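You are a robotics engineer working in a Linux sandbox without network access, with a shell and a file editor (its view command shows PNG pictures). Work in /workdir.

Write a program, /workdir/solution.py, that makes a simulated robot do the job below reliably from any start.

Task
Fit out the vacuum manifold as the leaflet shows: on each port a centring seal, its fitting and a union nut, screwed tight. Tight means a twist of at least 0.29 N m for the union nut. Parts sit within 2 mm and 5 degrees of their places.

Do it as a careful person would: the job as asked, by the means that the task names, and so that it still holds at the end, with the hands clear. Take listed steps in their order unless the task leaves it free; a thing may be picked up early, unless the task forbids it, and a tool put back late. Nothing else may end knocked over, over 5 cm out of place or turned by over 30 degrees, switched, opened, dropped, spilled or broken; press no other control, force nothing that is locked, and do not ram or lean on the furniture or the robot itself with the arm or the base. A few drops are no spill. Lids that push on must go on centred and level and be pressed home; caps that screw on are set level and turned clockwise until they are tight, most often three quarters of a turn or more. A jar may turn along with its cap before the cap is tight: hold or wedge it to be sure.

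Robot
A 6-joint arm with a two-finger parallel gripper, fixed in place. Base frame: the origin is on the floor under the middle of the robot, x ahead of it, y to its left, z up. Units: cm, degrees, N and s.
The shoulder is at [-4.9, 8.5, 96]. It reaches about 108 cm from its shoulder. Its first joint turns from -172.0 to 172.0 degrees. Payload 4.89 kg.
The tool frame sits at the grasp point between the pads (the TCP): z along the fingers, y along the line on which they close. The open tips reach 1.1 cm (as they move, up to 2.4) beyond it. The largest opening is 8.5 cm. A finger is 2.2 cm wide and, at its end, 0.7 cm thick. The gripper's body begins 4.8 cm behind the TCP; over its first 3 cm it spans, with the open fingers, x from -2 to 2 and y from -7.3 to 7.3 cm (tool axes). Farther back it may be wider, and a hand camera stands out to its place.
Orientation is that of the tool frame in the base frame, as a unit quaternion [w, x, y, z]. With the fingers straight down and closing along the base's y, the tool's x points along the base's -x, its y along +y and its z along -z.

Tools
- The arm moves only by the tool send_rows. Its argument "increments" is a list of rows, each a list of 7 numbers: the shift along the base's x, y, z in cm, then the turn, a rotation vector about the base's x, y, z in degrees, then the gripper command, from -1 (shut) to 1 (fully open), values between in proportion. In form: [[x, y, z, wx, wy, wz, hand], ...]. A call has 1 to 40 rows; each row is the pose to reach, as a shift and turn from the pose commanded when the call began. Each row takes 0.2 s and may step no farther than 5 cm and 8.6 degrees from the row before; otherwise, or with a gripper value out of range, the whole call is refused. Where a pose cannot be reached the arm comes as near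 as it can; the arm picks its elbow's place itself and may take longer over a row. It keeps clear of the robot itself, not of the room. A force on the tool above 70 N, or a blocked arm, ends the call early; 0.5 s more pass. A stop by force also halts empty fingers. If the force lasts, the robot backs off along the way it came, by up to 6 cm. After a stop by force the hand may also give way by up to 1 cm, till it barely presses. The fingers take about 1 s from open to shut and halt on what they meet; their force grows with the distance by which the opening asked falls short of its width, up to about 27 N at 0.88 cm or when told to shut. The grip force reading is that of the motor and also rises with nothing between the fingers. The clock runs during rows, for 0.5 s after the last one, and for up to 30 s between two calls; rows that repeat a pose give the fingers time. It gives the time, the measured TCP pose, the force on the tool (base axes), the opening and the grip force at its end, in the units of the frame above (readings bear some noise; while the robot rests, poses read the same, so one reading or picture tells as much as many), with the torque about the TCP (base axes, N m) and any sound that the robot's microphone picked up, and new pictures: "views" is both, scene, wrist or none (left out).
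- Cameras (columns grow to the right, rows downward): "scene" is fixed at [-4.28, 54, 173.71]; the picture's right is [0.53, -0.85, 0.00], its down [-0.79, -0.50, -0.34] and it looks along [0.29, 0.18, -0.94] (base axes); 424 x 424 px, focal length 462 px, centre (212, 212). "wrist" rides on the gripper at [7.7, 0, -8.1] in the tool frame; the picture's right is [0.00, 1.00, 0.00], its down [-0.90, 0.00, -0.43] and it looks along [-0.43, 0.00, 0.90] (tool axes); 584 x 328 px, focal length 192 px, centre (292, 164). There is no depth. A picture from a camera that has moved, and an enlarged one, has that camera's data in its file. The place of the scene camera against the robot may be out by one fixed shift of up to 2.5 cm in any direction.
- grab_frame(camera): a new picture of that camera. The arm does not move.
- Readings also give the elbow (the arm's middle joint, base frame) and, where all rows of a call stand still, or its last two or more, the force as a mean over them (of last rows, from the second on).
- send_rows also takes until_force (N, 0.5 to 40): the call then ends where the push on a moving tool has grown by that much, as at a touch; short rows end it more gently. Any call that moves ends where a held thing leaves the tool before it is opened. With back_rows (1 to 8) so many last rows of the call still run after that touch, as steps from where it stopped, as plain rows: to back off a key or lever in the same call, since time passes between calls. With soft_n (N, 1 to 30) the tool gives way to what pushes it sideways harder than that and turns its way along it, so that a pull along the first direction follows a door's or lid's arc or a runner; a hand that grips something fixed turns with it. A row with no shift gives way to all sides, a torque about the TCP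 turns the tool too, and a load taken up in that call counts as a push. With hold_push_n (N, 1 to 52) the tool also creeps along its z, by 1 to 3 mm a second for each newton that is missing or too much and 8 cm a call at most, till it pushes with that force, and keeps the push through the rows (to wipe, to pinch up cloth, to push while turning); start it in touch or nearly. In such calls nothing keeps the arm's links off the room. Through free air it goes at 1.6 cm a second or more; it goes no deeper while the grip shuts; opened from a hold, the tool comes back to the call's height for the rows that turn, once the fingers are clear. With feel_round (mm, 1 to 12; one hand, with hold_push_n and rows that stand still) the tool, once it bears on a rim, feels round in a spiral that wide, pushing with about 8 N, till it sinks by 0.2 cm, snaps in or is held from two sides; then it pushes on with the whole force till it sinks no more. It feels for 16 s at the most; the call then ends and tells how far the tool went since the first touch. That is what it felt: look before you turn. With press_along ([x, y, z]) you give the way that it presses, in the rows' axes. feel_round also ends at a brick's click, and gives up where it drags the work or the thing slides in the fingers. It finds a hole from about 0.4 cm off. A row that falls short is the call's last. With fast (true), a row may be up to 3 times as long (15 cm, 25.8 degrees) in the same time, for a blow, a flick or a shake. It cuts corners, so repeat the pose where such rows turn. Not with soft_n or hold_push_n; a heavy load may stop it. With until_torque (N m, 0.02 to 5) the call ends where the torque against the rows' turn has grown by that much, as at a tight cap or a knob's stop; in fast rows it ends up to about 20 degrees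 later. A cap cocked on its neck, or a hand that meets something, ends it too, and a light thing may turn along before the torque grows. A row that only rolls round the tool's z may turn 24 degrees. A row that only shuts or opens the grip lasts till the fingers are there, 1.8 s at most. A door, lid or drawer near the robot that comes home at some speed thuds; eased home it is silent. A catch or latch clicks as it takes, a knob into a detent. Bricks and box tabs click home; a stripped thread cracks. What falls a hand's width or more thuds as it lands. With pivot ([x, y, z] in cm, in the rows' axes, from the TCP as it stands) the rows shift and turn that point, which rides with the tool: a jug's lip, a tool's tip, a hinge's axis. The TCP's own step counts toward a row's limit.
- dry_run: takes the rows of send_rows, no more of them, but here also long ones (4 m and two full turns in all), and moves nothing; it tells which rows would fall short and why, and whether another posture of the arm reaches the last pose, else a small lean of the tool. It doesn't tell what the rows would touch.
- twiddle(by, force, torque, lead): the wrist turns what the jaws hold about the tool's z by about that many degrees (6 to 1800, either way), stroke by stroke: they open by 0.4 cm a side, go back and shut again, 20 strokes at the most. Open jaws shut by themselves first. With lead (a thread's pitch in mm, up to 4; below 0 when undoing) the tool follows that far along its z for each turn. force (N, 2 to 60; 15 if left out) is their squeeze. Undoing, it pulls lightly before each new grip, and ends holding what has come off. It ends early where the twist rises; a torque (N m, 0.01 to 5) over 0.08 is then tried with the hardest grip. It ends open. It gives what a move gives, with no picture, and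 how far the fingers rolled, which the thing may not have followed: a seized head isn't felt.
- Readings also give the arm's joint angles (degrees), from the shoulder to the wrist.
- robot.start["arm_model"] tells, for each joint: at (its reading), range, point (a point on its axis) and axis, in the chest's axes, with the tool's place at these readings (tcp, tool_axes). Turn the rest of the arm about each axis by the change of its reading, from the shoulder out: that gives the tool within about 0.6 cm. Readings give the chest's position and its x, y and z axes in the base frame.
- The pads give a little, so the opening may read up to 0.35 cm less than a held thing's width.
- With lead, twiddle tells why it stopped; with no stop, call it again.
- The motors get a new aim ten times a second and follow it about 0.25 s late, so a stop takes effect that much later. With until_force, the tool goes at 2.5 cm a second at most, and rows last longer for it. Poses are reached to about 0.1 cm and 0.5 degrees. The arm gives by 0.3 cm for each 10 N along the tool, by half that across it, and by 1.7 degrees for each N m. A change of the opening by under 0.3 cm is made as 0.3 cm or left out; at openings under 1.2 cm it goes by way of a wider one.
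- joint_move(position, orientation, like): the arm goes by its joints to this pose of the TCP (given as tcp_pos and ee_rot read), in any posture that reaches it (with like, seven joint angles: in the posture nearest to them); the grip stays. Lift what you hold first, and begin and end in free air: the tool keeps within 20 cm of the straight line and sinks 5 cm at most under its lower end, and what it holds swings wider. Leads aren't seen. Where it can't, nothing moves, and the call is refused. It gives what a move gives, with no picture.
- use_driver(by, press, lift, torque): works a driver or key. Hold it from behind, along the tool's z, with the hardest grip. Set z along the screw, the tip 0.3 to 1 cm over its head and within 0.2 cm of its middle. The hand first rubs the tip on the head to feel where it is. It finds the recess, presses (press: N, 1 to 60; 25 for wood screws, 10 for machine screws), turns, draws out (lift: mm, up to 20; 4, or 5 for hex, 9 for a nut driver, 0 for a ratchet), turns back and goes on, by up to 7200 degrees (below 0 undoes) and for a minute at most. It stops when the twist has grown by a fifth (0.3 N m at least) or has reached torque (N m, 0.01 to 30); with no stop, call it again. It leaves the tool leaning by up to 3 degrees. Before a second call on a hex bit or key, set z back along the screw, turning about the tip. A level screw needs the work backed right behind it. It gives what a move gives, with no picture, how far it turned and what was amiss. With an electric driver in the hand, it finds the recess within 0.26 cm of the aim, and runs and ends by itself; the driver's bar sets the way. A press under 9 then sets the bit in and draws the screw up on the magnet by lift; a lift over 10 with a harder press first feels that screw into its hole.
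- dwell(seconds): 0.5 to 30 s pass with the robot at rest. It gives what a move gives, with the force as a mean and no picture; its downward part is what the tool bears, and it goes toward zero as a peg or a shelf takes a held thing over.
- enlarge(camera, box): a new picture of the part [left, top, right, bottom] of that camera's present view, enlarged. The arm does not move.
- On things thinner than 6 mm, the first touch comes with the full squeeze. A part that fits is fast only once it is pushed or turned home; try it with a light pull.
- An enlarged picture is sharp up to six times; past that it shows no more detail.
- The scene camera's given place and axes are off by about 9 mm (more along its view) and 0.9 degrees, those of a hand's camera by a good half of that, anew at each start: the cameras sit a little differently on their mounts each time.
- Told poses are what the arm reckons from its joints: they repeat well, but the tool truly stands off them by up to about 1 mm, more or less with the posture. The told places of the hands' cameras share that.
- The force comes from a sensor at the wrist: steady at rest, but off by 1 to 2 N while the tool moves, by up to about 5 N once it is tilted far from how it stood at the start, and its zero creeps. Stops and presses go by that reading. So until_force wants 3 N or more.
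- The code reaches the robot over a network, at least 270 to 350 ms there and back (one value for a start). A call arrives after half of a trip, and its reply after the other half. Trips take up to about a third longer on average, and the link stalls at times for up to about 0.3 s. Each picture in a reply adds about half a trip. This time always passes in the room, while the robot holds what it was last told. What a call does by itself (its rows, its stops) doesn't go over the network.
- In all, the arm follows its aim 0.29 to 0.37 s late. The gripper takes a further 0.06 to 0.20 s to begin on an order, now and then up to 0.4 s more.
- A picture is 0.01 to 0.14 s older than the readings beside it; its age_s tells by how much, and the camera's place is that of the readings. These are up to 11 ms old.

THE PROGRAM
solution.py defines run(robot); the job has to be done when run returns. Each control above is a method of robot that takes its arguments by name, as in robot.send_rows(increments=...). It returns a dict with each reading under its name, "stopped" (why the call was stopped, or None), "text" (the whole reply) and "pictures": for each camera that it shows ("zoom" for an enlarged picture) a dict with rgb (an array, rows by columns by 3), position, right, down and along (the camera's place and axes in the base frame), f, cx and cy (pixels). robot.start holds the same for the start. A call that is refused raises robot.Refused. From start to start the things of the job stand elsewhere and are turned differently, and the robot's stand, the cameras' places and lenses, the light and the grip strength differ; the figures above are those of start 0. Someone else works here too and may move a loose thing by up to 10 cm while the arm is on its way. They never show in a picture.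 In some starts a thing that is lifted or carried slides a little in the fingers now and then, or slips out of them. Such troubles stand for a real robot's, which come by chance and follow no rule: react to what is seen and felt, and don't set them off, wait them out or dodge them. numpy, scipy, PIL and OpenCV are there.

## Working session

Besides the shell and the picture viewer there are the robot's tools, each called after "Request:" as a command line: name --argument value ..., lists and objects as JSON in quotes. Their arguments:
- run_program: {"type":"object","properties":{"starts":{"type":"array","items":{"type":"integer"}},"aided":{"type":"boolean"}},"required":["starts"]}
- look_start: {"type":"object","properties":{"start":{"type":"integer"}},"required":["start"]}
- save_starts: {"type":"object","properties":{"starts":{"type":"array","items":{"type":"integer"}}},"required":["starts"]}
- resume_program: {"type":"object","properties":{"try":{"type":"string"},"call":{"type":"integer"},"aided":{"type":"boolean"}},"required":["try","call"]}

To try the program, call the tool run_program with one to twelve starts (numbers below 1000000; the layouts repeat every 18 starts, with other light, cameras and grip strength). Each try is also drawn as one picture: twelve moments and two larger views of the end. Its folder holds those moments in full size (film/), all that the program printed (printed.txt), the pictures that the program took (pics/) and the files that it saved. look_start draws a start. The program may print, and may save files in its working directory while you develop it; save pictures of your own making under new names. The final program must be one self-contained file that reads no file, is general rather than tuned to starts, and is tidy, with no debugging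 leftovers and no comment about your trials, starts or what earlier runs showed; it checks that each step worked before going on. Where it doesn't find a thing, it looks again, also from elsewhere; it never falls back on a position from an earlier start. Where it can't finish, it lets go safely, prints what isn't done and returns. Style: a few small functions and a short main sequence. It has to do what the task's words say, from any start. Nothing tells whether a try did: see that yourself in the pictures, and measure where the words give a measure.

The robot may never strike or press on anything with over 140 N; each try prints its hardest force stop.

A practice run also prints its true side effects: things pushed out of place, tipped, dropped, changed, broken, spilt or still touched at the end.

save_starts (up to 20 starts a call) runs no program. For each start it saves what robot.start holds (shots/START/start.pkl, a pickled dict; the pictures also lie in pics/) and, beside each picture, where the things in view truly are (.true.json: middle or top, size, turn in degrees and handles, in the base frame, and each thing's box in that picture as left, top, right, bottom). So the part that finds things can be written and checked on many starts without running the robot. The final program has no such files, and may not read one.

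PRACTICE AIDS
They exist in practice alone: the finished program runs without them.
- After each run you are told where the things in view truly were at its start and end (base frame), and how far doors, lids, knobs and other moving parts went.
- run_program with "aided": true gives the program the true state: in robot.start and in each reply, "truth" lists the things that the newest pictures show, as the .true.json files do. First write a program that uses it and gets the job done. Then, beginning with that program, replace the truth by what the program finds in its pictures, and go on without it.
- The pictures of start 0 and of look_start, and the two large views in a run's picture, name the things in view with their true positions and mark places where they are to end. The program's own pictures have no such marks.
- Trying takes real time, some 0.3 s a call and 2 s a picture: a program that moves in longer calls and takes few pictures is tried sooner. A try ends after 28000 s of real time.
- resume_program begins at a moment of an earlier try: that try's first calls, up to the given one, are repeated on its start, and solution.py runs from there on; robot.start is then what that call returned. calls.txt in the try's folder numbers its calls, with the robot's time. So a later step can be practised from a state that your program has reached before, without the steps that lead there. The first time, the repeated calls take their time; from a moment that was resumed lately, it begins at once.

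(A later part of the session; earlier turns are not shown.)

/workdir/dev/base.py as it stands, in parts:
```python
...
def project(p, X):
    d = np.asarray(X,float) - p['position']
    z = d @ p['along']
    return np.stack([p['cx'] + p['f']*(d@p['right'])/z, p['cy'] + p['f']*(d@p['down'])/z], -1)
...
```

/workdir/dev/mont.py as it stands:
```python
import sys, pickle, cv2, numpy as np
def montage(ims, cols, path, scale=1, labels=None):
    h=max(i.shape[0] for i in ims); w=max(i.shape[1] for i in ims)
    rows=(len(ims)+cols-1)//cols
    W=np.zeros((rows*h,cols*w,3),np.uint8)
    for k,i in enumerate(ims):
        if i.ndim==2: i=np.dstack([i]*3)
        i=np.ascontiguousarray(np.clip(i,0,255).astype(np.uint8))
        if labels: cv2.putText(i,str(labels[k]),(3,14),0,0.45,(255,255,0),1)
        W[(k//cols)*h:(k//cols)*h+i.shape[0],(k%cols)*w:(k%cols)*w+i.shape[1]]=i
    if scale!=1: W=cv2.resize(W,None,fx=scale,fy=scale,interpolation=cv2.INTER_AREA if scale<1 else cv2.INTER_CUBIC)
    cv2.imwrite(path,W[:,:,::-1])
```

View /workdir/start0/pics/000_scene.png

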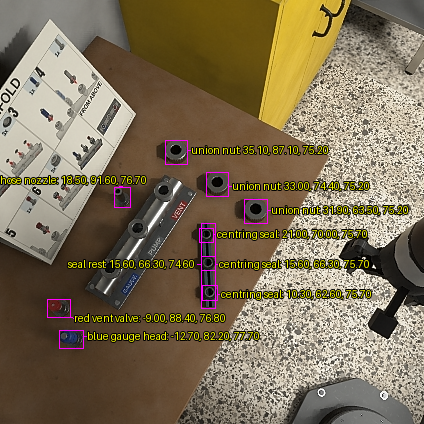

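```bash
cd /workdir && cat > dev/v1.py <<'E'
import sys,pickle; sys.path.insert(0,'dev')
from mont import *
ims=[pickle.load(open(f'runs/{9 if s<12 else 10:03d}_start{s}/log.pkl','rb'))[0]['rgb'] for s in range(18)]
montage(ims[:9],3,'pics/ov_a.png',1,list(range(9)))
montage(ims[9:],3,'pics/ov_b.png',1,list(range(9,18)))
E
python dev/v1.py; cat shots/0/pics/000_scene.true.json | head -c 2500; ls runs/009_start0 runs/009_start0/*/ | head -40
```

```text
{"time_s": 0.0, "things": [{"name": "centring seal", "centre": [10.3, 62.6, 75.7], "size": [3.2, 3.2, 1.1], "yaw": 35.0, "tilt": 0, "foot_top_z": [75.2, 76.3], "box": [202, 285, 217, 300]}, {"name": "blue gauge head", "centre": [-12.7, 82.2, 77.7], "size": [3.6, 3.6, 7.4], "yaw": -108.0, "tilt": 0, "foot_top_z": [74.0, 81.4], "box": [59, 330, 83, 348]}, {"name": "centring seal", "centre": [15.6, 66.3, 75.7], "size": [3.2, 3.2, 1.1], "yaw": 35.0, "tilt": 0, "foot_top_z": [75.2, 76.3], "box": [201, 256, 215, 270]}, {"name": "hose nozzle", "centre": [18.5, 91.6, 76.7], "size": [3.6, 3.6, 5.4], "yaw": 13.0, "tilt": 0, "foot_top_z": [74.0, 79.4], "box": [114, 187, 130, 207]}, {"name": "centring seal", "centre": [21.0, 70.0, 75.7], "size": [3.2, 3.2, 1.1], "yaw": 35.0, "tilt": 0, "foot_top_z": [75.2, 76.3], "box": [199, 228, 213, 242]}, {"name": "red vent valve", "centre": [-9.0, 88.4, 76.8], "size": [3.6, 3.6, 5.6], "yaw": -76.0, "tilt": 0, "foot_top_z": [74.0, 79.6], "box": [47, 299, 70, 317]}, {"name": "union nut", "centre": [33.0, 74.4, 75.2], "size": [5.2, 5.2, 2.5], "yaw": 49.0, "tilt": 0, "foot_top_z": [74.0, 76.5], "box": [206, 172, 228, 196]}, {"name": "union nut", "centre": [35.1, 87.1, 75.2], "size": [5.2, 5.2, 2.5], "yaw": -67.0, "tilt": 0, "foot_top_z": [74.0, 76.5], "box": [165, 140, 187, 164]}, {"name": "union nut",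 "centre": [31.9, 63.5, 75.2], "size": [5.2, 5.2, 2.5], "yaw": 13.0, "tilt": 0, "foot_top_z": [74.0, 76.5], "box": [244, 199, 267, 223]}, {"name": "seal rest", "centre": [15.6, 66.3, 74.6], "size": [19.0, 2.0, 1.2], "yaw": 35.0, "tilt": 0, "foot_top_z": [74.0, 75.2], "box": [201, 223, 215, 308]}]}runs/009_start0:
calls.txt
film
film.png
log.pkl
pics
printed.txt
solution.py

runs/009_start0/film/:
00_0s.png
01_0s.png
02_0s.png
03_7s.png
04_7s.png
05_7s.png
06_7s.png
07_7s.png
08_7s.png
09_12s.png
10_12s.png
11_12s.png

runs/009_start0/pics/:
000_scene.json
000_scene.png
000_wrist.json
000_wrist.png
003_wrist.json
003_wrist.png
006_wrist.json
006_wrist.png
008_wrist.json
008_wrist.png
```

View /workdir/pics/ov_a.png

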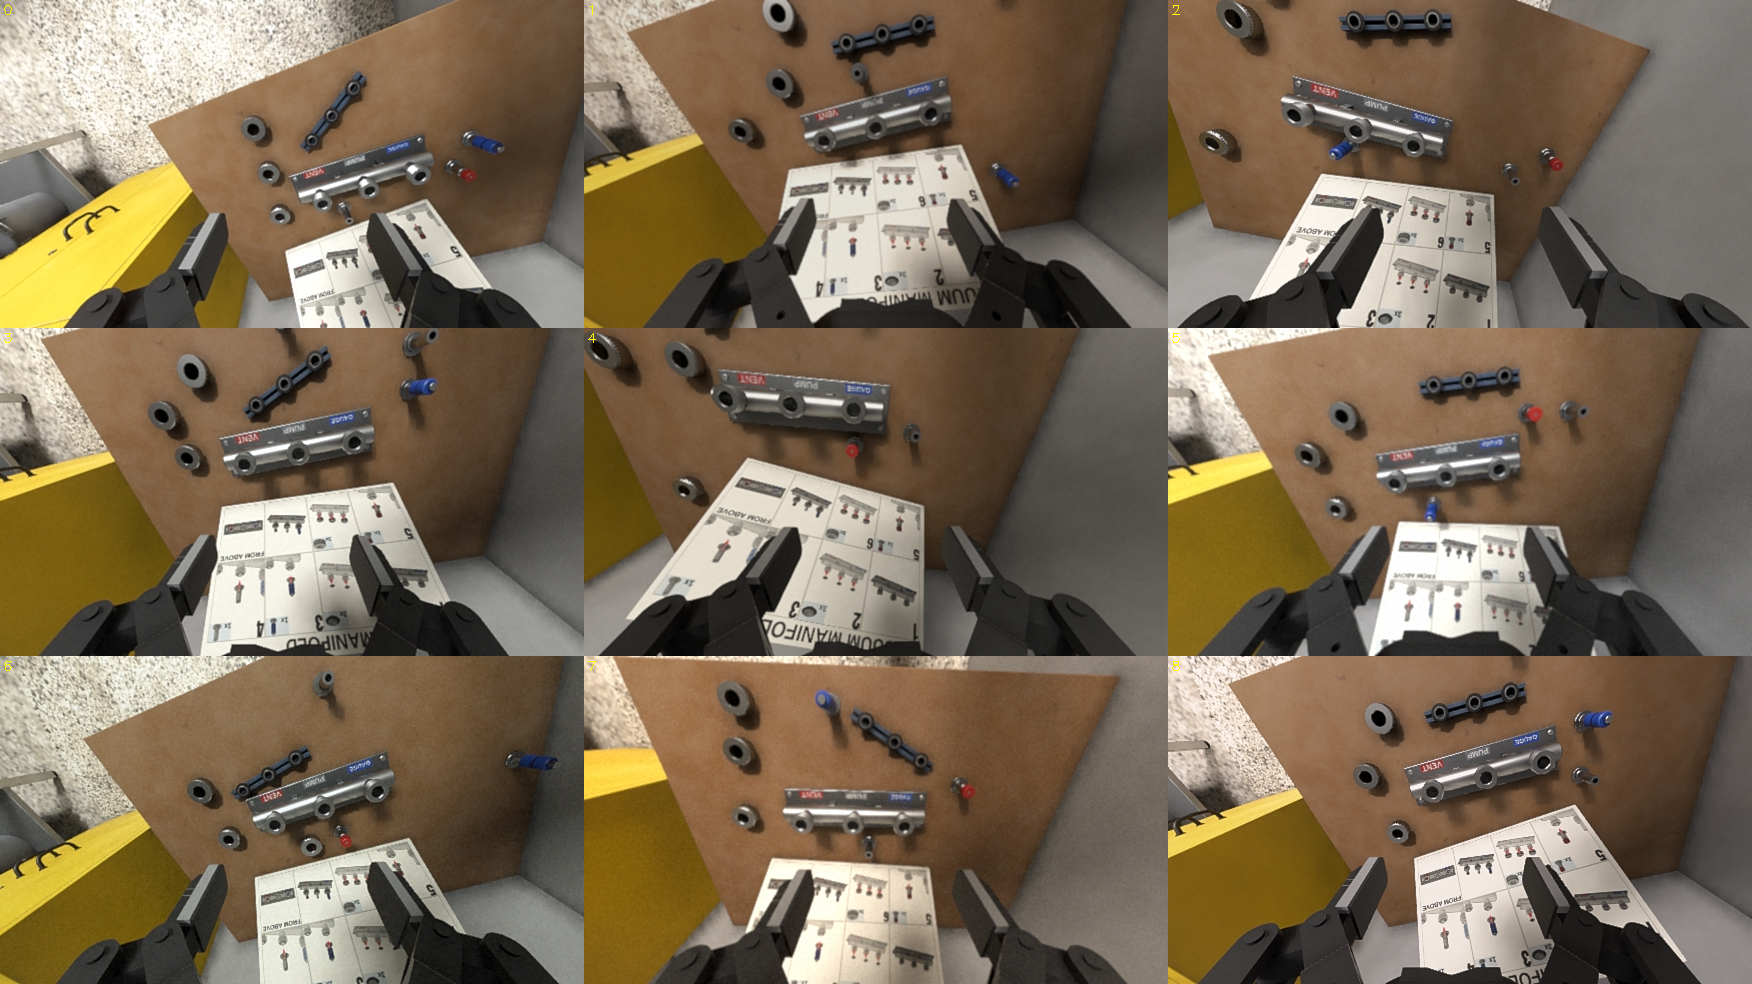

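View /workdir/pics/ov_b.png

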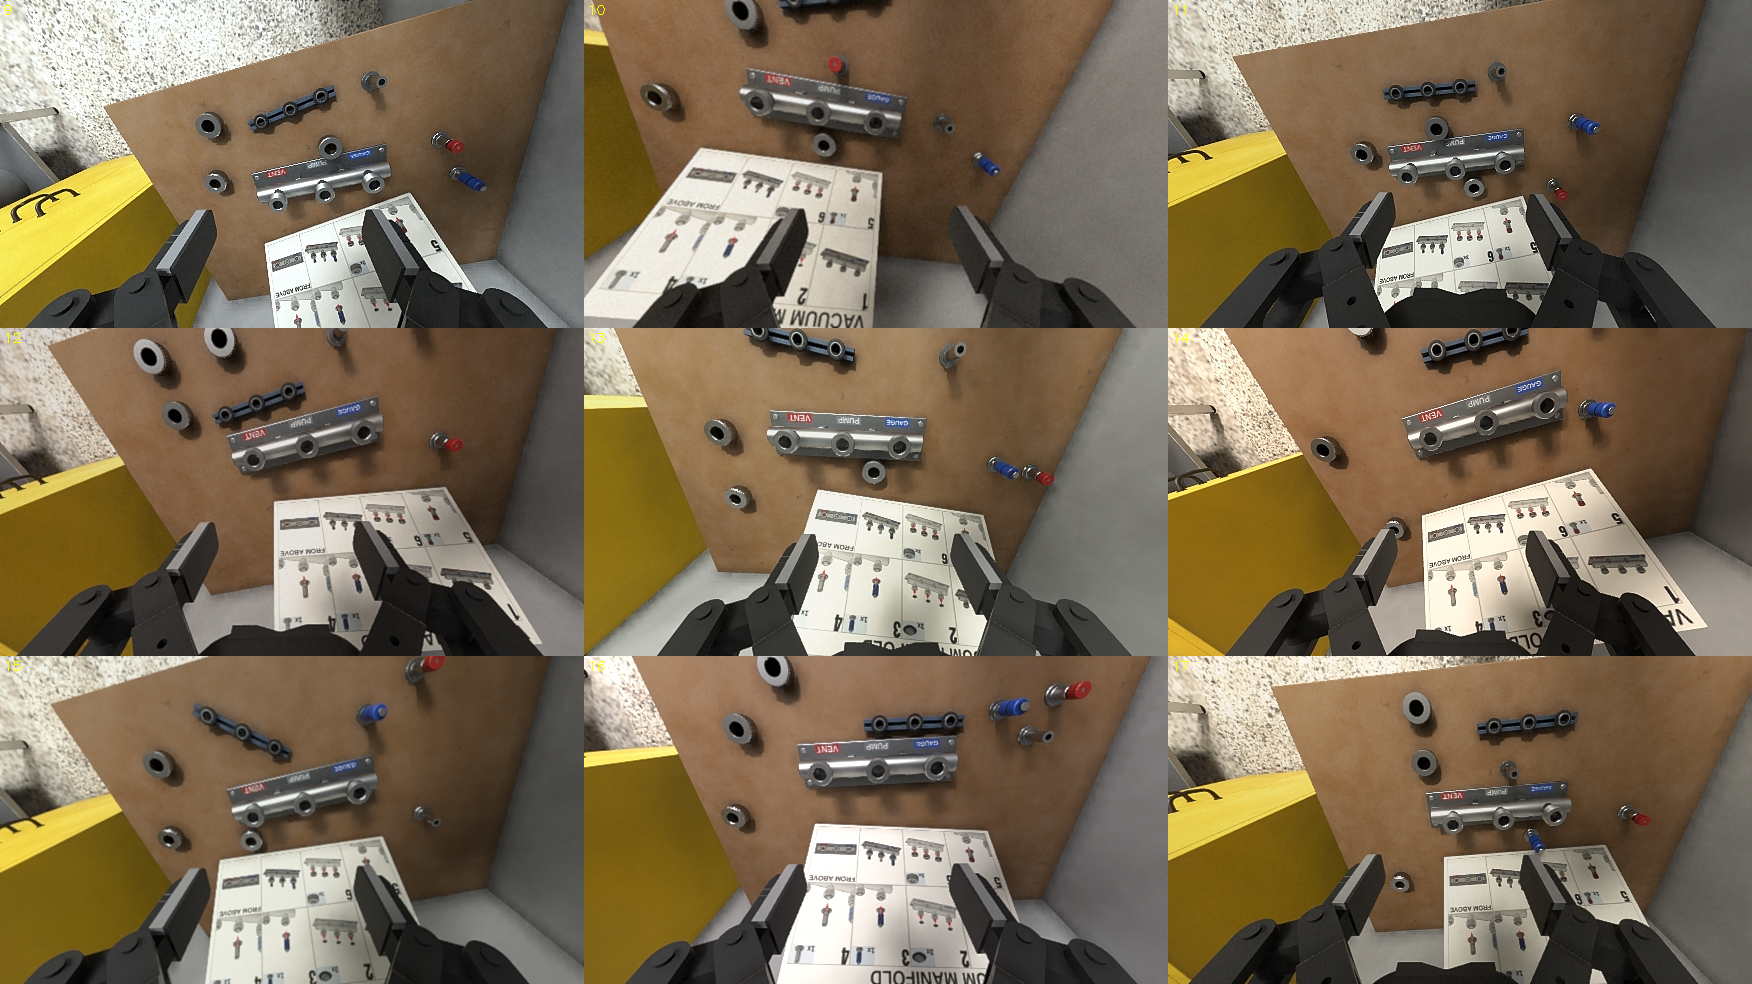

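```bash
cd /workdir && cat > dev/v2.py <<'E'
import sys,pickle; sys.path.insert(0,'dev')
from mont import *
for r in ('004','005','006','007','008'):
    try: L=pickle.load(open(f'runs/{r}_start12/log.pkl','rb'))
    except Exception as e: print(r,e); continue
    print(r,len(L),[ (p['tag'],round(p['f'])) for p in L][:60])
L=pickle.load(open('runs/004_start12/log.pkl','rb'))
Z=[p for p in L if p['f']>300]
montage([p['rgb'] for p in Z[:16]],4,'pics/cl.png',0.75,[p['tag'] for p in Z[:16]])
E
python dev/v2.py; cat dev/exp1.py dev/exp2.py
```

```text
004 26 [('full0', 192), ('scene', 510), ('full1', 192), ('full2', 192), ('port', 933), ('seal', 1120), ('full3', 192), ('full4', 192), ('full5', 192), ('port', 1103), ('full6', 192), ('port', 1120), ('seal', 1120), ('full7', 192), ('nozzle', 796), ('gauge', 1018), ('full8', 192), ('gauge', 699), ('full9', 192), ('valve', 800), ('full10', 192), ('nut', 925), ('fullg', 192), ('fullg', 192), ('fullg', 192), ('fullg', 192)]
005 5 [('full', 192), ('scene', 510), ('hand', 1201), ('scene', 510), ('hand', 1201)]
006 24 [('full', 192), ('full', 192), ('full', 192), ('full', 192), ('full', 192), ('full', 192), ('full', 192), ('full', 192), ('full', 192), ('full', 192), ('full', 192), ('full', 192), ('full', 192), ('full', 192), ('full', 192), ('full', 192), ('full', 192), ('full', 192), ('full', 192), ('full', 192), ('full', 192), ('full', 192), ('full', 192), ('full', 192)]
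007 27 [('full', 192), ('full', 192), ('full', 192), ('full', 192), ('full', 192), ('full', 192), ('full', 192), ('full', 192), ('full', 192), ('full', 192), ('full', 192), ('full', 192), ('full', 192), ('full', 192), ('full', 192), ('full', 192), ('full', 192), ('full', 192), ('full', 192), ('full', 192), ('full', 192), ('full', 192), ('full', 192), ('full', 192), ('full', 192), ('full', 192), ('full', 192)]
008 14 [('full', 192), ('held', 449), ('full', 192), ('full', 192), ('full', 192), ('full', 192), ('full', 192), ('full', 192), ('full', 192), ('full', 192), ('full', 192), ('full', 192), ('full', 192), ('full', 192)]
def zoom_on(a, tag, X, half):
    p = a.log[-1] if a.log[-1]['tag'].startswith('full') else [q for q in a.log if q['tag'].startswith('full')][-1]
    u,v = project(p, X)
    u=np.clip(u,half,584-half); v=np.clip(v,half*328/584,328-half*328/584)
    a.shot(tag, box=[u-half, v-half*328/584, u+half, v+half*328/584])
def run(robot):
    a = Arm(robot)
    a.move([20,50,104], orient(90)); a.shot('full0')
    a.shot('scene','scene')
    a.move([13,56,95], orient(90)); a.shot('full1')
    a.move([13,64,90], orient(90)); a.shot('full2')
    zoom_on(a,'port',[13,67,82],60)
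    zoom_on(a,'seal',[14,57.6,76],50)
    a.move([13,60,92], orient(0)); a.shot('full3')
    a.move([13,60,92], orient(90)); 
    a.move([13,60,92], orient(180)); a.shot('full4')
    a.move([13,60,92], orient(90)); 
    a.move([13,58,90], orient(90,30)); a.shot('full5')
    zoom_on(a,'port',[13,67,81],50)
    a.move([16,54,84], orient(90,35)); a.shot('full6')
    zoom_on(a,'port',[13,67,81],50)
    zoom_on(a,'seal',[14,57.6,76],50)
    a.move([16,52,92], orient(90,0));
    a.move([10,51,86], orient(180,35)); a.shot('full7')
    zoom_on(a,'nozzle',[3.5,50.9,76.7],70)
    zoom_on(a,'gauge',[-9.3,50.1,77.7],55)
    a.move([-4,52,88], orient(180,35)); a.shot('full8')
    zoom_on(a,'gauge',[-9.3,50.1,77.7],80)
    a.move([-10,62,92], orient(120,0));
    a.move([-12,68,84], orient(110,35)); a.shot('full9')
    zoom_on(a,'valve',[-15.4,74.7,76.8],70)
    a.move([-5,60,98], orient(90,0));
    a.move([28,52,98], orient(40,0));
    a.move([33,52,84], orient(30,25)); a.shot('full10')
    zoom_on(a,'nut',[36.4,56.4,75.2],60)
    a.move([33,52,98], orient(30,0));
    for g in (0.3,-0.2,-0.5,-1):
        a.move(grip=g,hold=4); a.shot('fullg'); print(g,a.last['gripper_width'],a.last['grip_force'])
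    print(a.last['text'])
    a.save()
def run(robot):
    a = Arm(robot)
    a.move([-2,58,100], orient(90))
    # tip reach at several openings
    for g in (1,0.5,0.22,-0.25,-0.45):
        a.move([-5,60,78], orient(90), grip=g, hold=4)
        r=a.move([-5,60,74], step=0.2, until_force=3)
        print('tips',g,r['gripper_width'],r['tcp_pos'],r['wrist_force'])
        a.move([-5,60,78])
    a.move([-5,60,90], grip=0.22)
    for dx in (0,1,-1,2,-2,2.5,-2.5):
        a.move([-9.35,50.1-dx,86], orient(90)); a.move([-9.35,50.1-dx,78.5])
        r=a.move([-9.35,50.1-dx,75.0], step=0.15, until_force=3)
        print('palm',dx,r['gripper_width'],r['tcp_pos'],r['wrist_force'])
        if dx==0: a.shot('full')
        a.move([-9.35,50.1-dx,86])
    r=robot.grab_frame(camera='wrist'); print(r.keys(), r['text'])
    a.move([10,55,105],orient(90),grip=1)
    a.move([10,60,115],orient(90,90))
    p=a.shot('scene','scene'); u,v=project(p,[10,50,115]); a.shot('hand','scene',[u-90,v-90,u+90,v+90])
    a.move([10,60,115],orient(90,90)*Rot.from_euler('z',90,degrees=True))
    p=a.shot('scene','scene'); a.shot('hand','scene',[u-90,v-90,u+90,v+90])
    a.save()
```

View /workdir/pics/cl.png

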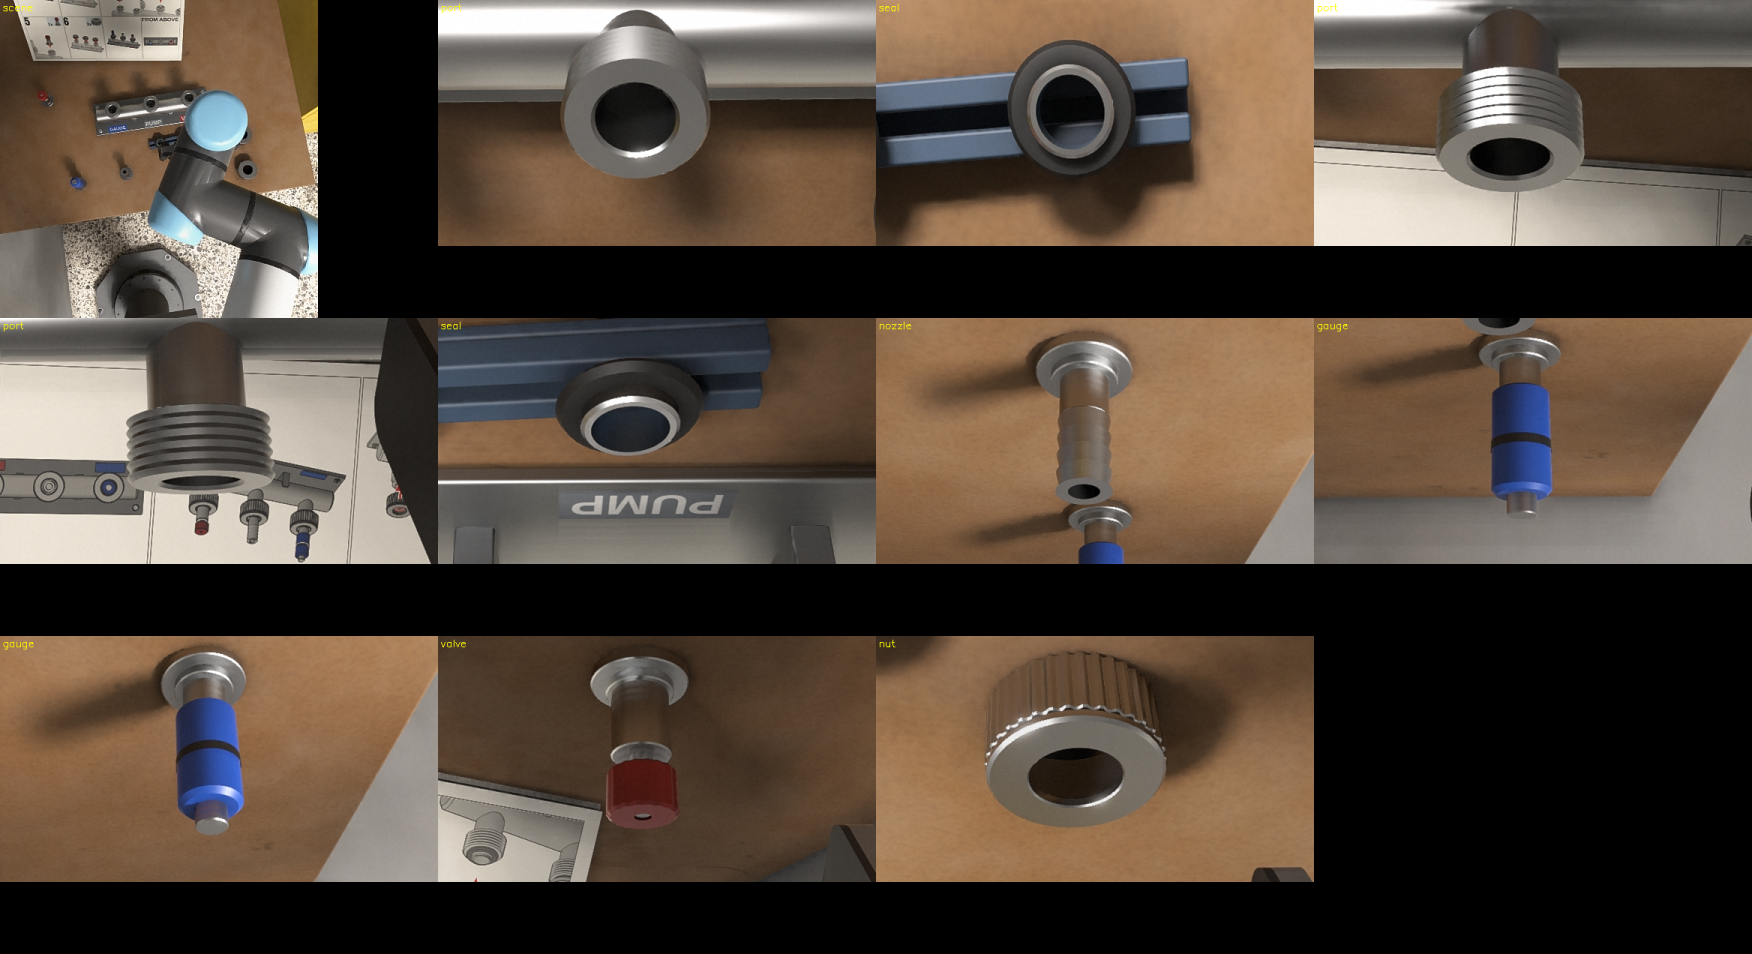

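```bash
cd /workdir && cat > dev/t2.py <<'E'
import sys,pickle; sys.path.insert(0,'dev')
from base import *
np.set_printoptions(precision=3,suppress=True,linewidth=200)
for f in ('004_start12','009_start3'):
  L=pickle.load(open(f'runs/{f}/log.pkl','rb')); M0=None
  for p in L:
    if p['tag']=='scene': continue
    w,x,y,z=p['q']; R=Rot.from_quat([x,y,z,w]); A=np.array([p['right'],p['down'],p['along']]).T
    M=R.inv()*Rot.from_matrix(A); M0=M0 or M
    print(p['tag'],p['q'],p['tcp'],(M*M0.inv()).as_rotvec(degrees=True),R.inv().apply(p['position']-p['tcp']),round(p['f'],1),round(p['cx'],1),round(p['cy'],1),p['rgb'].shape)
S=pickle.load(open('shots/0/start.pkl','rb')); print(S.keys()); print(S['arm_model']); print({k:v for k,v in S['pictures']['wrist'].items() if k!='rgb'})
E
python dev/t2.py; cat dev/ba.py; cat runs/008_start12/printed.txt | tail -60 | cut -c1-200
```

```text
full0 [0.002, -0.707, 0.708, 0.002] [ 19.94  50.04 103.99] [0. 0. 0.] [ 7.624 -0.161 -8.053] 191.7 292.0 164.0 (328, 584, 3)
full1 [0.001, 0.709, -0.705, 0.002] [13.03 55.99 95.01] [ 0.054 -0.095 -0.049] [ 7.625 -0.138 -8.068] 191.7 292.0 164.0 (328, 584, 3)
full2 [-0.001, -0.706, 0.708, -0.002] [12.97 64.04 89.97] [ 0.064 -0.096 -0.022] [ 7.624 -0.133 -8.038] 191.7 292.0 164.0 (328, 584, 3)
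port [-0.001, -0.706, 0.708, -0.002] [12.97 64.04 89.97] [ 0.071 -0.101 -0.023] [ 7.634 -0.133 -8.048] 933.0 287.1 35.0 (328, 584, 3)
seal [-0.001, -0.706, 0.708, -0.002] [12.97 64.04 89.97] [ 0.071 -0.096 -0.023] [ 7.634 -0.133 -8.048] 1119.6 344.6 625.4 (328, 584, 3)
full3 [0.003, 0.0, 1.0, 0.002] [13.07 59.97 92.01] [ 0.011 -0.011 -0.108] [ 7.542  0.052 -8.055] 191.7 292.0 164.0 (328, 584, 3)
full4 [0.0, 1.0, 0.0, -0.001] [13.01 60.04 91.94] [ 0.004 -0.056  0.073] [ 7.814 -0.06  -8.076] 191.7 292.0 164.0 (328, 584, 3)
full5 [-0.181, 0.684, -0.682, -0.181] [13.03 58.01 90.02] [ 0.024 -0.033 -0.028] [ 7.657 -0.123 -8.013] 191.7 292.0 164.0 (328, 584, 3)
port [-0.181, 0.684, -0.682, -0.181] [13.03 58.01 90.02] [ 0.022 -0.013 -0.021] [ 7.662 -0.123 -8.005] 1103.2 286.2 109.3 (328, 584, 3)
full6 [-0.213, 0.674, -0.674, -0.213] [15.96 53.96 84.01] [ 0.012 -0.093 -0.03 ] [ 7.699 -0.14  -8.021] 191.7 292.0 164.0 (328, 584, 3)
port [-0.213, 0.674, -0.674, -0.213] [15.96 53.96 84.01] [ 0.014 -0.093 -0.032] [ 7.699 -0.14  -8.021] 1119.6 146.0 -180.6 (328, 584, 3)
seal [-0.213, 0.674, -0.674, -0.213] [15.96 53.96 84.01] [ 0.017 -0.093 -0.031] [ 7.699 -0.14  -8.021] 1119.6 163.5 275.0 (328, 584, 3)
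full7 [-0.002, 0.954, 0.0, -0.301] [10.05 51.   85.96] [-0.076  0.026 -0.033] [ 7.85  -0.102 -8.175] 191.7 292.0 164.0 (328, 584, 3)
nozzle [-0.002, 0.954, 0.0, -0.301] [10.05 51.   85.96] [-0.068  0.036 -0.027] [ 7.844 -0.102 -8.183] 796.0 287.8 211.7 (328, 584, 3)
gauge [-0.002, 0.954, 0.0, -0.301] [10.05 51.   85.96] [-0.071  0.036 -0.029] [ 7.844 -0.102 -8.183] 1017.8 260.1 -24.5 (328, 584, 3)
full8 [0.004, 0.954, -0.001, -0.299] [-4.   52.   88.04] [ 0.06  -0.095 -0.023] [ 7.836 -0.086 -8.139] 191.7 292.0 164.0 (328, 584, 3)
gauge [0.004, 0.954, -0.001, -0.299] [-4.   52.   88.04] [ 0.052 -0.095 -0.022] [ 7.844 -0.086 -8.145] 698.7 230.0 262.4 (328, 584, 3)
full9 [-0.17, 0.782, -0.546, -0.249] [-11.98  67.97  84.03] [ 0.006 -0.084 -0.025] [ 7.732 -0.106 -8.022] 191.7 292.0 164.0 (328, 584, 3)
valve [-0.17, 0.782, -0.546, -0.249] [-11.98  67.97  84.03] [ 0.002 -0.069 -0.025] [ 7.738 -0.106 -8.014] 799.7 258.6 130.6 (328, 584, 3)
full10 [0.208, -0.252, 0.944, 0.055] [32.96 52.03 83.99] [ 0.045 -0.147 -0.071] [ 7.634 -0.022 -7.996] 191.7 292.0 164.0 (328, 584, 3)
nut [0.208, -0.252, 0.944, 0.055] [32.96 52.03 83.99] [ 0.043 -0.137 -0.073] [ 7.621 -0.018 -7.99 ] 924.7 195.5 168.8 (328, 584, 3)
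fullg [0.001, -0.26, 0.966, -0.003] [33.02 51.99 98.01] [-0.105 -0.071 -0.003] [ 7.527 -0.016 -8.043] 191.7 292.0 164.0 (328, 584, 3)
fullg [0.001, -0.26, 0.966, -0.003] [33.02 51.99 98.01] [-0.105 -0.071 -0.003] [ 7.527 -0.016 -8.043] 191.7 292.0 164.0 (328, 584, 3)
fullg [0.001, -0.26, 0.966, -0.003] [33.02 51.99 98.01] [-0.102 -0.07  -0.002] [ 7.527 -0.016 -8.043] 191.7 292.0 164.0 (328, 584, 3)
fullg [0.001, -0.26, 0.966, -0.003] [33.02 51.99 98.01] [-0.102 -0.07  -0.002] [ 7.527 -0.016 -8.043] 191.7 292.0 164.0 (328, 584, 3)
full [0.001, -0.627, 0.779, 0.0] [ 14.76  66.36 107.99] [0. 0. 0.] [ 7.702  0.206 -7.992] 191.7 292.0 164.0 (328, 584, 3)
full [-0.003, -0.495, 0.869, 0.002] [ 34.47  58.55 108.03] [ 0.152 -0.047  0.103] [ 7.755  0.224 -8.004] 191.7 292.0 164.0 (328, 584, 3)
full [-0.002, 0.741, -0.672, 0.003] [ -6.5   67.73 107.96] [-0.046 -0.085  0.131] [ 7.628  0.177 -7.998] 191.7 292.0 164.0 (328, 584, 3)
dict_keys(['stopped', 'text', 't', 'tcp_pos', 'ee_rot', 'wrist_force', 'moment', 'gripper_width', 'grip_force', 'joint angles', 'elbow', 'chest position', 'chest axes', 'pictures', 'arm_model'])
{'at': [51.94, -13.34, 0.0, 109.75, 96.47, 90.01, 51.94], 'range': [[-170.0, 170.0], [-95.0, 112.0], [0.0, 0.0], [2.0, 164.0], [-66.0, 273.0], [-170.0, 170.0], [-175.0, 175.0]], 'point': [[6.0, 0.0, 0.0], [-4.87, 8.51, 0.0], [-4.87, 8.51, 0.0], [-0.6, -7.29, 41.35], [23.42, 23.38, 36.98], [13.42, 31.21, 36.98], [19.59, 39.09, 26.99]], 'axis': [[0.0, 0.0, 1.0], [-0.7874, 0.6165, 0.0], [0.0, 0.0, 0.0], [-0.7874, 0.6165, 0.0], [0.7874, -0.6165, 0.0], [-0.6165, -0.7874, -0.001], [0.0007, 0.0007, -1.0]], 'slides': [False, False, False, False, False, False, False], 'tcp': [19.6, 39.1, 12.78], 'tool_axes': [[-1.0, -0.0001, -0.0007], [-0.0001, 1.0, 0.0007], [0.0007, 0.0007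, -1.0]]}
{'position': array([ 11.74,  39.03, 116.82]), 'right': array([-0.001,  1.   ,  0.001]), 'down': array([0.902, 0.001, 0.431]), 'along': array([ 0.431,  0.001, -0.902]), 'f': 191.7, 'cx': 292.0, 'cy': 164.0, 'age_s': 0.031}
import sys; sys.path.insert(0,'dev')
from base import *
import cv2, itertools
from scipy.optimize import least_squares
L=pickle.load(open(sys.argv[1],'rb'))
def axes(p): return np.array([p['right'],p['down'],p['along']]).T
def toolR(p):
    w,x,y,z=p['q']; return Rot.from_quat([x,y,z,w])
for p in L[:8]:
    if p['tag']!='scene': print(toolR(p).inv().apply(p['position']-p['tcp']).round(3), (toolR(p).inv()*Rot.from_matrix(axes(p))).as_euler('xyz',degrees=True).round(2))
V=[p for p in L if p['tag'].startswith('full') and p['tag']!='fullg']+[p for p in L if p['tag']=='fullg'][:1]
sift=cv2.SIFT_create(contrastThreshold=0.02)
F=[]
for p in V:
    g=cv2.cvtColor(p['rgb'],cv2.COLOR_RGB2GRAY)
    k,d=sift.detectAndCompute(g,None); F.append((np.array([q.pt for q in k])+0.25,d))
M=[]
def dirs(p,uv,k1=0,df=0,off=(0,0)):
    n=np.c_[(uv[:,0]-p['cx'])/p['f'],(uv[:,1]-p['cy'])/p['f']]*(1+df)
    n=n*(1+k1*(n**2).sum(1,keepdims=True))
    d=np.c_[n,np.ones(len(uv))]; return d/np.linalg.norm(d,axis=1,keepdims=True)
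def res(x,M,free):
    out=[]; dR=Rot.from_rotvec(x[3:6],degrees=True).as_matrix()
    for i,j,a,b in M:
        A,B=axes(V[i]),axes(V[j])
        base=V[j]['position']+B@x[:3]-V[i]['position']-A@x[:3]; base=base/np.linalg.norm(base)
        k1,df=(x[6],x[7]) if free else (0,0)
        da=dirs(V[i],a,k1,df)@(A@dR).T; db=dirs(V[j],b,k1,df)@(B@dR).T
        na=np.cross(base,da); nb=np.cross(base,db)
        out.append((na*db).sum(1)/np.sqrt((na**2).sum(1)+(nb**2).sum(1))*192)
    return np.concatenate(out)
for i,j in itertools.combinations(range(len(V)),2):
    m=cv2.BFMatcher().knnMatch(F[i][1],F[j][1],k=2)
    m=[a for a,b in m if a.distance<0.7*b.distance]
    if not m: continue
    a=F[i][0][[q.queryIdx for q in m]]; b=F[j][0][[q.trainIdx for q in m]]
    ok=np.linalg.norm(a-b,axis=1)>4; a,b=a[ok],b[ok]
    if len(a)==0: continue
    ok=np.abs(res(np.zeros(8),[(i,j,a,b)],0))<8
    if ok.sum()>4: M.append((i,j,a[ok],b[ok]))
print([(i,j,len(a)) for i,j,a,b in M])
for free in (0,1):
    x=np.zeros(8)
    for s in (2,0.7,0.3):
        x=least_squares(res,x,args=(M,free),loss='cauchy',f_scale=s).x
    r=res(x,M,free); print(x.round(4),np.median(np.abs(r)))
    if not free: np.save('dev/cal.npy',x[:6])
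   truth union nut [3.0, 67.0, 92.5] 101.0 0 [91.2, 93.8]
down pos [3.62, 66.41, 87.17] F [-0.1, 0.9, -0.4] M [-0.16, -0.07, 0.05] w 5.17 36.0 
   truth union nut [3.1, 67.1, 85.7] 101.0 0 [84.5, 87.0]
STOP stopped in row 23: the force on the tool changed by as much as was asked; the commanded pose now lies on the row's line, as far along as the tool got
down pos [3.61, 66.29, 85.09] F [-1.2, 1.1, 0.6] M [-0.14, 0.01, 0.02] w 5.17 36.0 
   truth union nut [3.0, 67.0, 83.6] 101.0 0 [82.3, 84.8]
turn pos [2.23, 66.79, 85.01] F [0.3, 0.1, 0.9] M [0.08, 0.12, 0.09] w 5.17 35.8 
   truth union nut [3.0, 67.0, 83.5] -19.0 0 [82.2, 84.7]
regrip pos [3.56, 66.33, 84.92] F [-0.5, 1.1, 1.0] M [-0.13, -0.04, 0.05] w 5.12 36.2 
turn pos [2.23, 66.81, 84.84] F [4.0, 1.1, 0.5] M [0.09, 0.16, 0.11] w 5.12 36.4 
   truth union nut [3.0, 67.0, 83.4] -139.0 0 [82.1, 84.6]
regrip pos [3.58, 66.33, 84.78] F [-0.2, 0.6, 0.2] M [-0.12, 0.12, 0.0] w 5.19 36.4 
turn pos [2.25, 66.82, 84.68] F [3.6, -4.5, 1.4] M [0.14, 0.22, 0.1] w 5.19 36.3 
   truth union nut [3.0, 67.0, 83.3] 101.0 0 [82.0, 84.5]
regrip pos [3.54, 66.34, 84.68] F [-0.7, 0.2, -0.1] M [-0.06, -0.15, -0.02] w 5.17 36.5 
turn pos [2.29, 66.81, 84.62] F [4.3, -0.8, 1.9] M [0.1, 0.21, 0.12] w 5.17 36.1 
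   truth union nut [3.0, 67.0, 83.2] -20.0 0 [81.9, 84.4]
regrip pos [3.6, 66.28, 84.57] F [-0.7, -2.8, 0.3] M [-0.1, 0.0, 0.05] w 5.17 35.7 
turn pos [2.22, 66.8, 84.49] F [0.9, -3.6, 0.6] M [0.05, 0.19, 0.1] w 5.17 36.3 
   truth union nut [3.0, 67.0, 83.1] -140.0 0 [81.8, 84.3]
regrip pos [3.56, 66.35, 84.51] F [-0.5, 1.0, -0.2] M [-0.14, -0.14, 0.0] w 5.19 35.7 
turn pos [2.29, 66.8, 84.38] F [4.7, -1.8, 0.5] M [0.27, 0.22, 0.11] w 5.19 36.2 
   truth union nut [3.0, 67.0, 83.0] 100.0 0 [81.7, 84.2]
regrip pos [3.58, 66.3, 84.47] F [0.4, 1.1, 0.5] M [-0.23, 0.26, 0.04] w 5.17 35.5 
turn pos [2.25, 66.79, 84.33] F [1.3, -0.4, 1.6] M [0.17, 0.14, 0.14] w 5.12 35.4 
   truth union nut [3.0, 67.0, 82.9] -22.0 0 [81.6, 84.1]
regrip pos [3.6, 66.34, 84.3] F [-3.4, -1.7, 0.6] M [-0.14, 0.02, 0.07] w 5.17 36.2 
step 127 [-0.04, -0.09, 0.05] [-3.1, 1.1, 0.7] None
step 124 [-0.16, 0.22, 0.03] [-3.2, 2.4, 0.7] None
step 121 [-0.07, 0.08, 0.07] [-2.3, 0.9, 0.3] None
step 118 [-0.18, 0.11, 0.08] [-0.5, 0.1, -0.1] None
step 115 [-0.15, -0.05, 0.07] [-0.2, -0.2, 0.4] None
step 112 [-0.29, 0.16, 0.09] [-3.1, -0.2, 0.1] None
step 109 [0.05, -0.05, 0.01] [-3.0, 0.0, -0.2] None
step 106 [-0.06, -0.07, -0.01] [-0.5, -0.7, -0.5] None
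step 103 [-0.31, 0.37, 0.09] [0.4, -0.3, 0.9] None
step 100 [-0.16, 0.27, 0.06] [-0.3, -1.2, 0.4] None
step 97 [0.03, -0.07, 0.09] [-3.1, 0.1, 0.6] None
step 94 [-0.25, 0.46, 0.08] [0.0, -0.8, 1.1] None
step 91 [-0.15, 0.33, 0.06] [-1.8, -0.1, 0.7] None
step 88 [-0.07, 0.11, 0.06] [-1.9, -0.7, 0.3] None
step 85 [-0.12, 0.36, 0.06] [-2.8, -0.5, 1.0] None
step 82 [0.04, 0.5, 0.11] [-2.3, -1.1, 0.5] None
step 79 [-0.13, 0.42, 0.08] [-3.7, 0.4, 1.2] None
step 76 [0.0, -0.17, 0.05] [-3.9, -0.3, 0.4] None
step 73 [-0.11, -0.05, 0.03] [-0.8, -0.2, 0.3] None
step 70 [-0.18, -0.39, -0.16] [-3.3, 1.9, 0.7] None
step 67 [-0.21, -0.53, 0.17] [-1.9, -1.3, 0.1] None
step 64 [-0.38, -0.48, 0.18] [-0.1, 1.0, 0.7] None
step 61 [0.18, 0.31, 0.48] [1.0, -2.2, 0.1] None
step 58 [0.3, 0.41, 0.51] [1.5, 2.7, 2.3] None
step 55 [-0.13, 0.04, 0.49] [0.8, 1.3, 3.7] None
step 52 [0.1, 0.18, 0.51] [0.0, -0.7, 0.5] None
step 49 [-0.09, -0.02, 0.25] [0.5, 1.2, 0.7] None
step 46 [0.0, 0.07, 0.13] [-0.9, 0.6, 0.7] None
step 43 [-0.34, -0.08, -0.23] [-0.1, -1.3, 1.5] None
step 40 [-0.56, -0.15, 0.19] [-0.4, -4.1, 1.7] None
step 37 [0.3, 0.24, 0.81] [1.6, -1.3, 0.2] None
   truth union nut [3.0, 67.0, 82.8] -82.0 0 [81.6, 84.1]
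   truth union nut [3.0, 67.0, 82.8] -82.0 0 [81.6, 84.1]
```

```bash
cd /workdir && cat > dev/t3.py <<'E'
import sys,pickle,json; sys.path.insert(0,'dev')
from base import *
from mont import *
np.set_printoptions(precision=1,suppress=True,linewidth=200)
ims=[]
for s in range(18):
    S=pickle.load(open(f'shots/{s}/start.pkl','rb'))
    print(s,S['tcp_pos'],S['ee_rot'],S['joint angles'],S['chest position'],S['pictures']['wrist']['f'])
    p=S['pictures']['scene']
    L=pickle.load(open(f'runs/{9 if s<12 else 10:03d}_start{s}/log.pkl','rb'))
    p=L[2]
    T=json.load(open(f'shots/{s}/pics/000_scene.true.json'))['things']
    c=np.mean([t['centre'] for t in T],0)
    x,y=np.meshgrid(np.arange(-60,10,0.25)+c[0],np.arange(40,-30,-0.25)+c[1]); G=np.stack([x,y,74+0*x],-1)
    im=cv2.remap(p['rgb'],(project(p,G)-0.5).astype(np.float32),None,cv2.INTER_LINEAR)
    for t in T:
        cv2.circle(im,(int((t['centre'][0]-x[0,0])*4),int((y[0,0]-t['centre'][1])*4)),40,(0,255,0),1)
    ims.append(im)
montage(ims,6,'pics/wall.png',1,list(range(18)))
E
python dev/t3.py
```

```text
0 [19.59, 39.11, 108.77] [0.0, 0.0, 1.0, 0.0] [51.9, -13.3, 0.0, 109.8, 96.5, 90.0, 51.9] [-0.02, 0.0, 95.99] 191.7
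1 [35.27, 34.56, 108.59] [0.0, 0.0, 1.0, 0.0] [32.5, -7.5, 0.0, 105.3, 97.8, 90.0, 32.5] [-0.01, 0.0, 96.01] 191.7
2 [45.26, 35.36, 109.8] [0.0, 0.0, 1.0, 0.0] [27.3, 2.9, 0.0, 93.6, 96.5, 90.0, 27.3] [0.01, 0.01, 95.99] 191.7
3 [50.58, 38.87, 106.27] [-0.001, 0.002, 1.0, -0.001] [28.0, 12.4, 0.0, 87.9, 100.1, 90.0, 28.2] [0.01, 0.01, 96.0] 191.7
4 [43.81, 41.07, 110.95] [0.0, 0.0, 1.0, 0.0] [33.5, 6.9, 0.0, 87.5, 94.4, 90.0, 33.5] [-0.01, 0.02, 96.02] 191.7
5 [49.61, 31.58, 104.96] [-0.001, 0.0, 1.0, 0.0] [21.5, 5.5, 0.0, 98.0, 103.4, 89.9, 21.5] [0.01, 0.02, 95.99] 191.7
6 [41.59, 28.29, 102.33] [-0.001, 0.0, 1.0, 0.0] [21.3, -5.2, 0.0, 112.7, 107.3, 89.9, 21.3] [-0.01, 0.01, 96.01] 191.7
7 [20.33, 38.39, 108.29] [0.0, 0.0, 1.0, 0.0] [50.4, -13.9, 0.0, 110.9, 97.0, 90.0, 50.5] [-0.01, -0.0, 95.99] 191.7
8 [-1.87, 63.16, 103.87] [0.0, 0.0, 1.0, 0.0] [85.0, 19.1, 0.0, 82.8, 101.9, 90.0, 85.0] [-0.02, -0.0, 96.0] 191.7
9 [27.17, 33.77, 109.64] [0.001, 0.0, 1.0, 0.0] [38.3, -15.8, 0.0, 110.3, 94.5, 90.0, 38.3] [-0.0, 0.0, 96.0] 191.7
10 [52.71, 6.36, 110.81] [0.0, 0.0, 1.0, 0.001] [-8.8, -5.2, 0.0, 100.0, 94.8, 89.9, -8.8] [-0.0, 0.01, 96.01] 191.7
11 [35.26, 40.79, 106.13] [0.0, 0.0, 1.0, 0.0] [38.8, 0.1, 0.0, 101.9, 102.0, 90.0, 38.8] [0.01, -0.01, 96.02] 191.7
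12 [39.63, 42.09, 108.56] [-0.001, 0.001, 1.0, -0.001] [37.0, 4.6, 0.0, 93.5, 98.1, 90.0, 37.1] [-0.02, -0.01, 96.01] 191.7
13 [9.48, 43.68, 102.33] [0.0, 0.0, 1.0, 0.0] [67.6, -7.8, 0.0, 115.0, 107.2, 90.0, 67.7] [0.01, 0.01, 95.99] 191.7
14 [26.48, 43.81, 104.72] [0.001, 0.0, 1.0, -0.001] [49.0, -2.1, 0.0, 106.1, 104.0, 90.1, 48.9] [-0.01, 0.0, 95.99] 191.7
15 [36.11, 32.03, 111.12] [-0.001, -0.001, 1.0, 0.0] [29.0, -9.8, 0.0, 103.5, 93.6, 90.0, 28.9] [0.0, 0.02, 95.98] 191.7
16 [10.45, 54.46, 101.44] [0.0, 0.0, 1.0, 0.0] [71.1, 7.9, 0.0, 100.7, 108.5, 90.0, 71.1] [0.01, -0.01, 96.01] 191.7
17 [55.91, 4.4, 103.33] [0.001, 0.0, 1.0, 0.0] [-10.5, 0.9, 0.0, 105.4, 106.4, 90.0, -10.5] [0.01, -0.01, 96.0] 191.7
```

View /workdir/pics/wall.png

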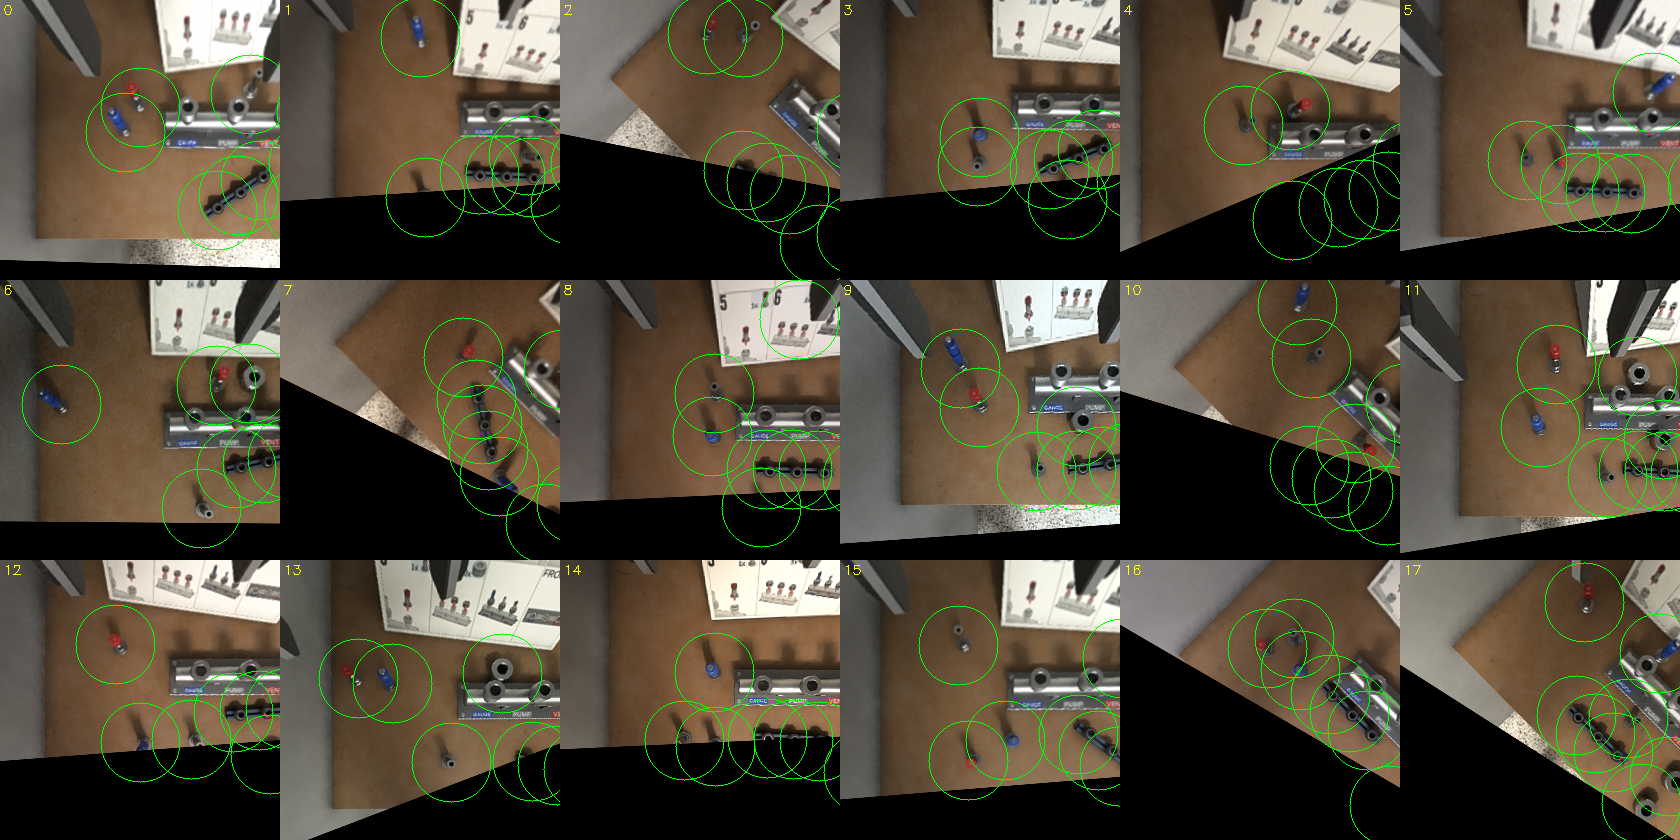

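```bash
cd /workdir && cat > dev/t4.py <<'E'
import sys,pickle,json; sys.path.insert(0,'dev')
from base import *
from mont import *
ims=[]
for s in (0,6,9,11):
    L=pickle.load(open(f'runs/{9 if s<12 else 10:03d}_start{s}/log.pkl','rb'))
    for z in (74,0):
        p=L[2]
        x,y=np.meshgrid(np.arange(-70,30,0.25),np.arange(140,20,-0.25)); G=np.stack([x,y,z+0*x],-1)
        im=cv2.remap(p['rgb'],(project(p,G)-0.5).astype(np.float32),None,cv2.INTER_LINEAR)
        for k in range(0,400,40): cv2.line(im,(k,470),(k,480),(0,255,0),1); cv2.putText(im,str(-70+k//4),(k,465),0,0.35,(0,255,0))
        ims.append(im)
montage(ims,4,'pics/wall.png',1,[0,0,6,6,9,9,11,11])
E
python dev/t4.py
```

```text
(no output)
```

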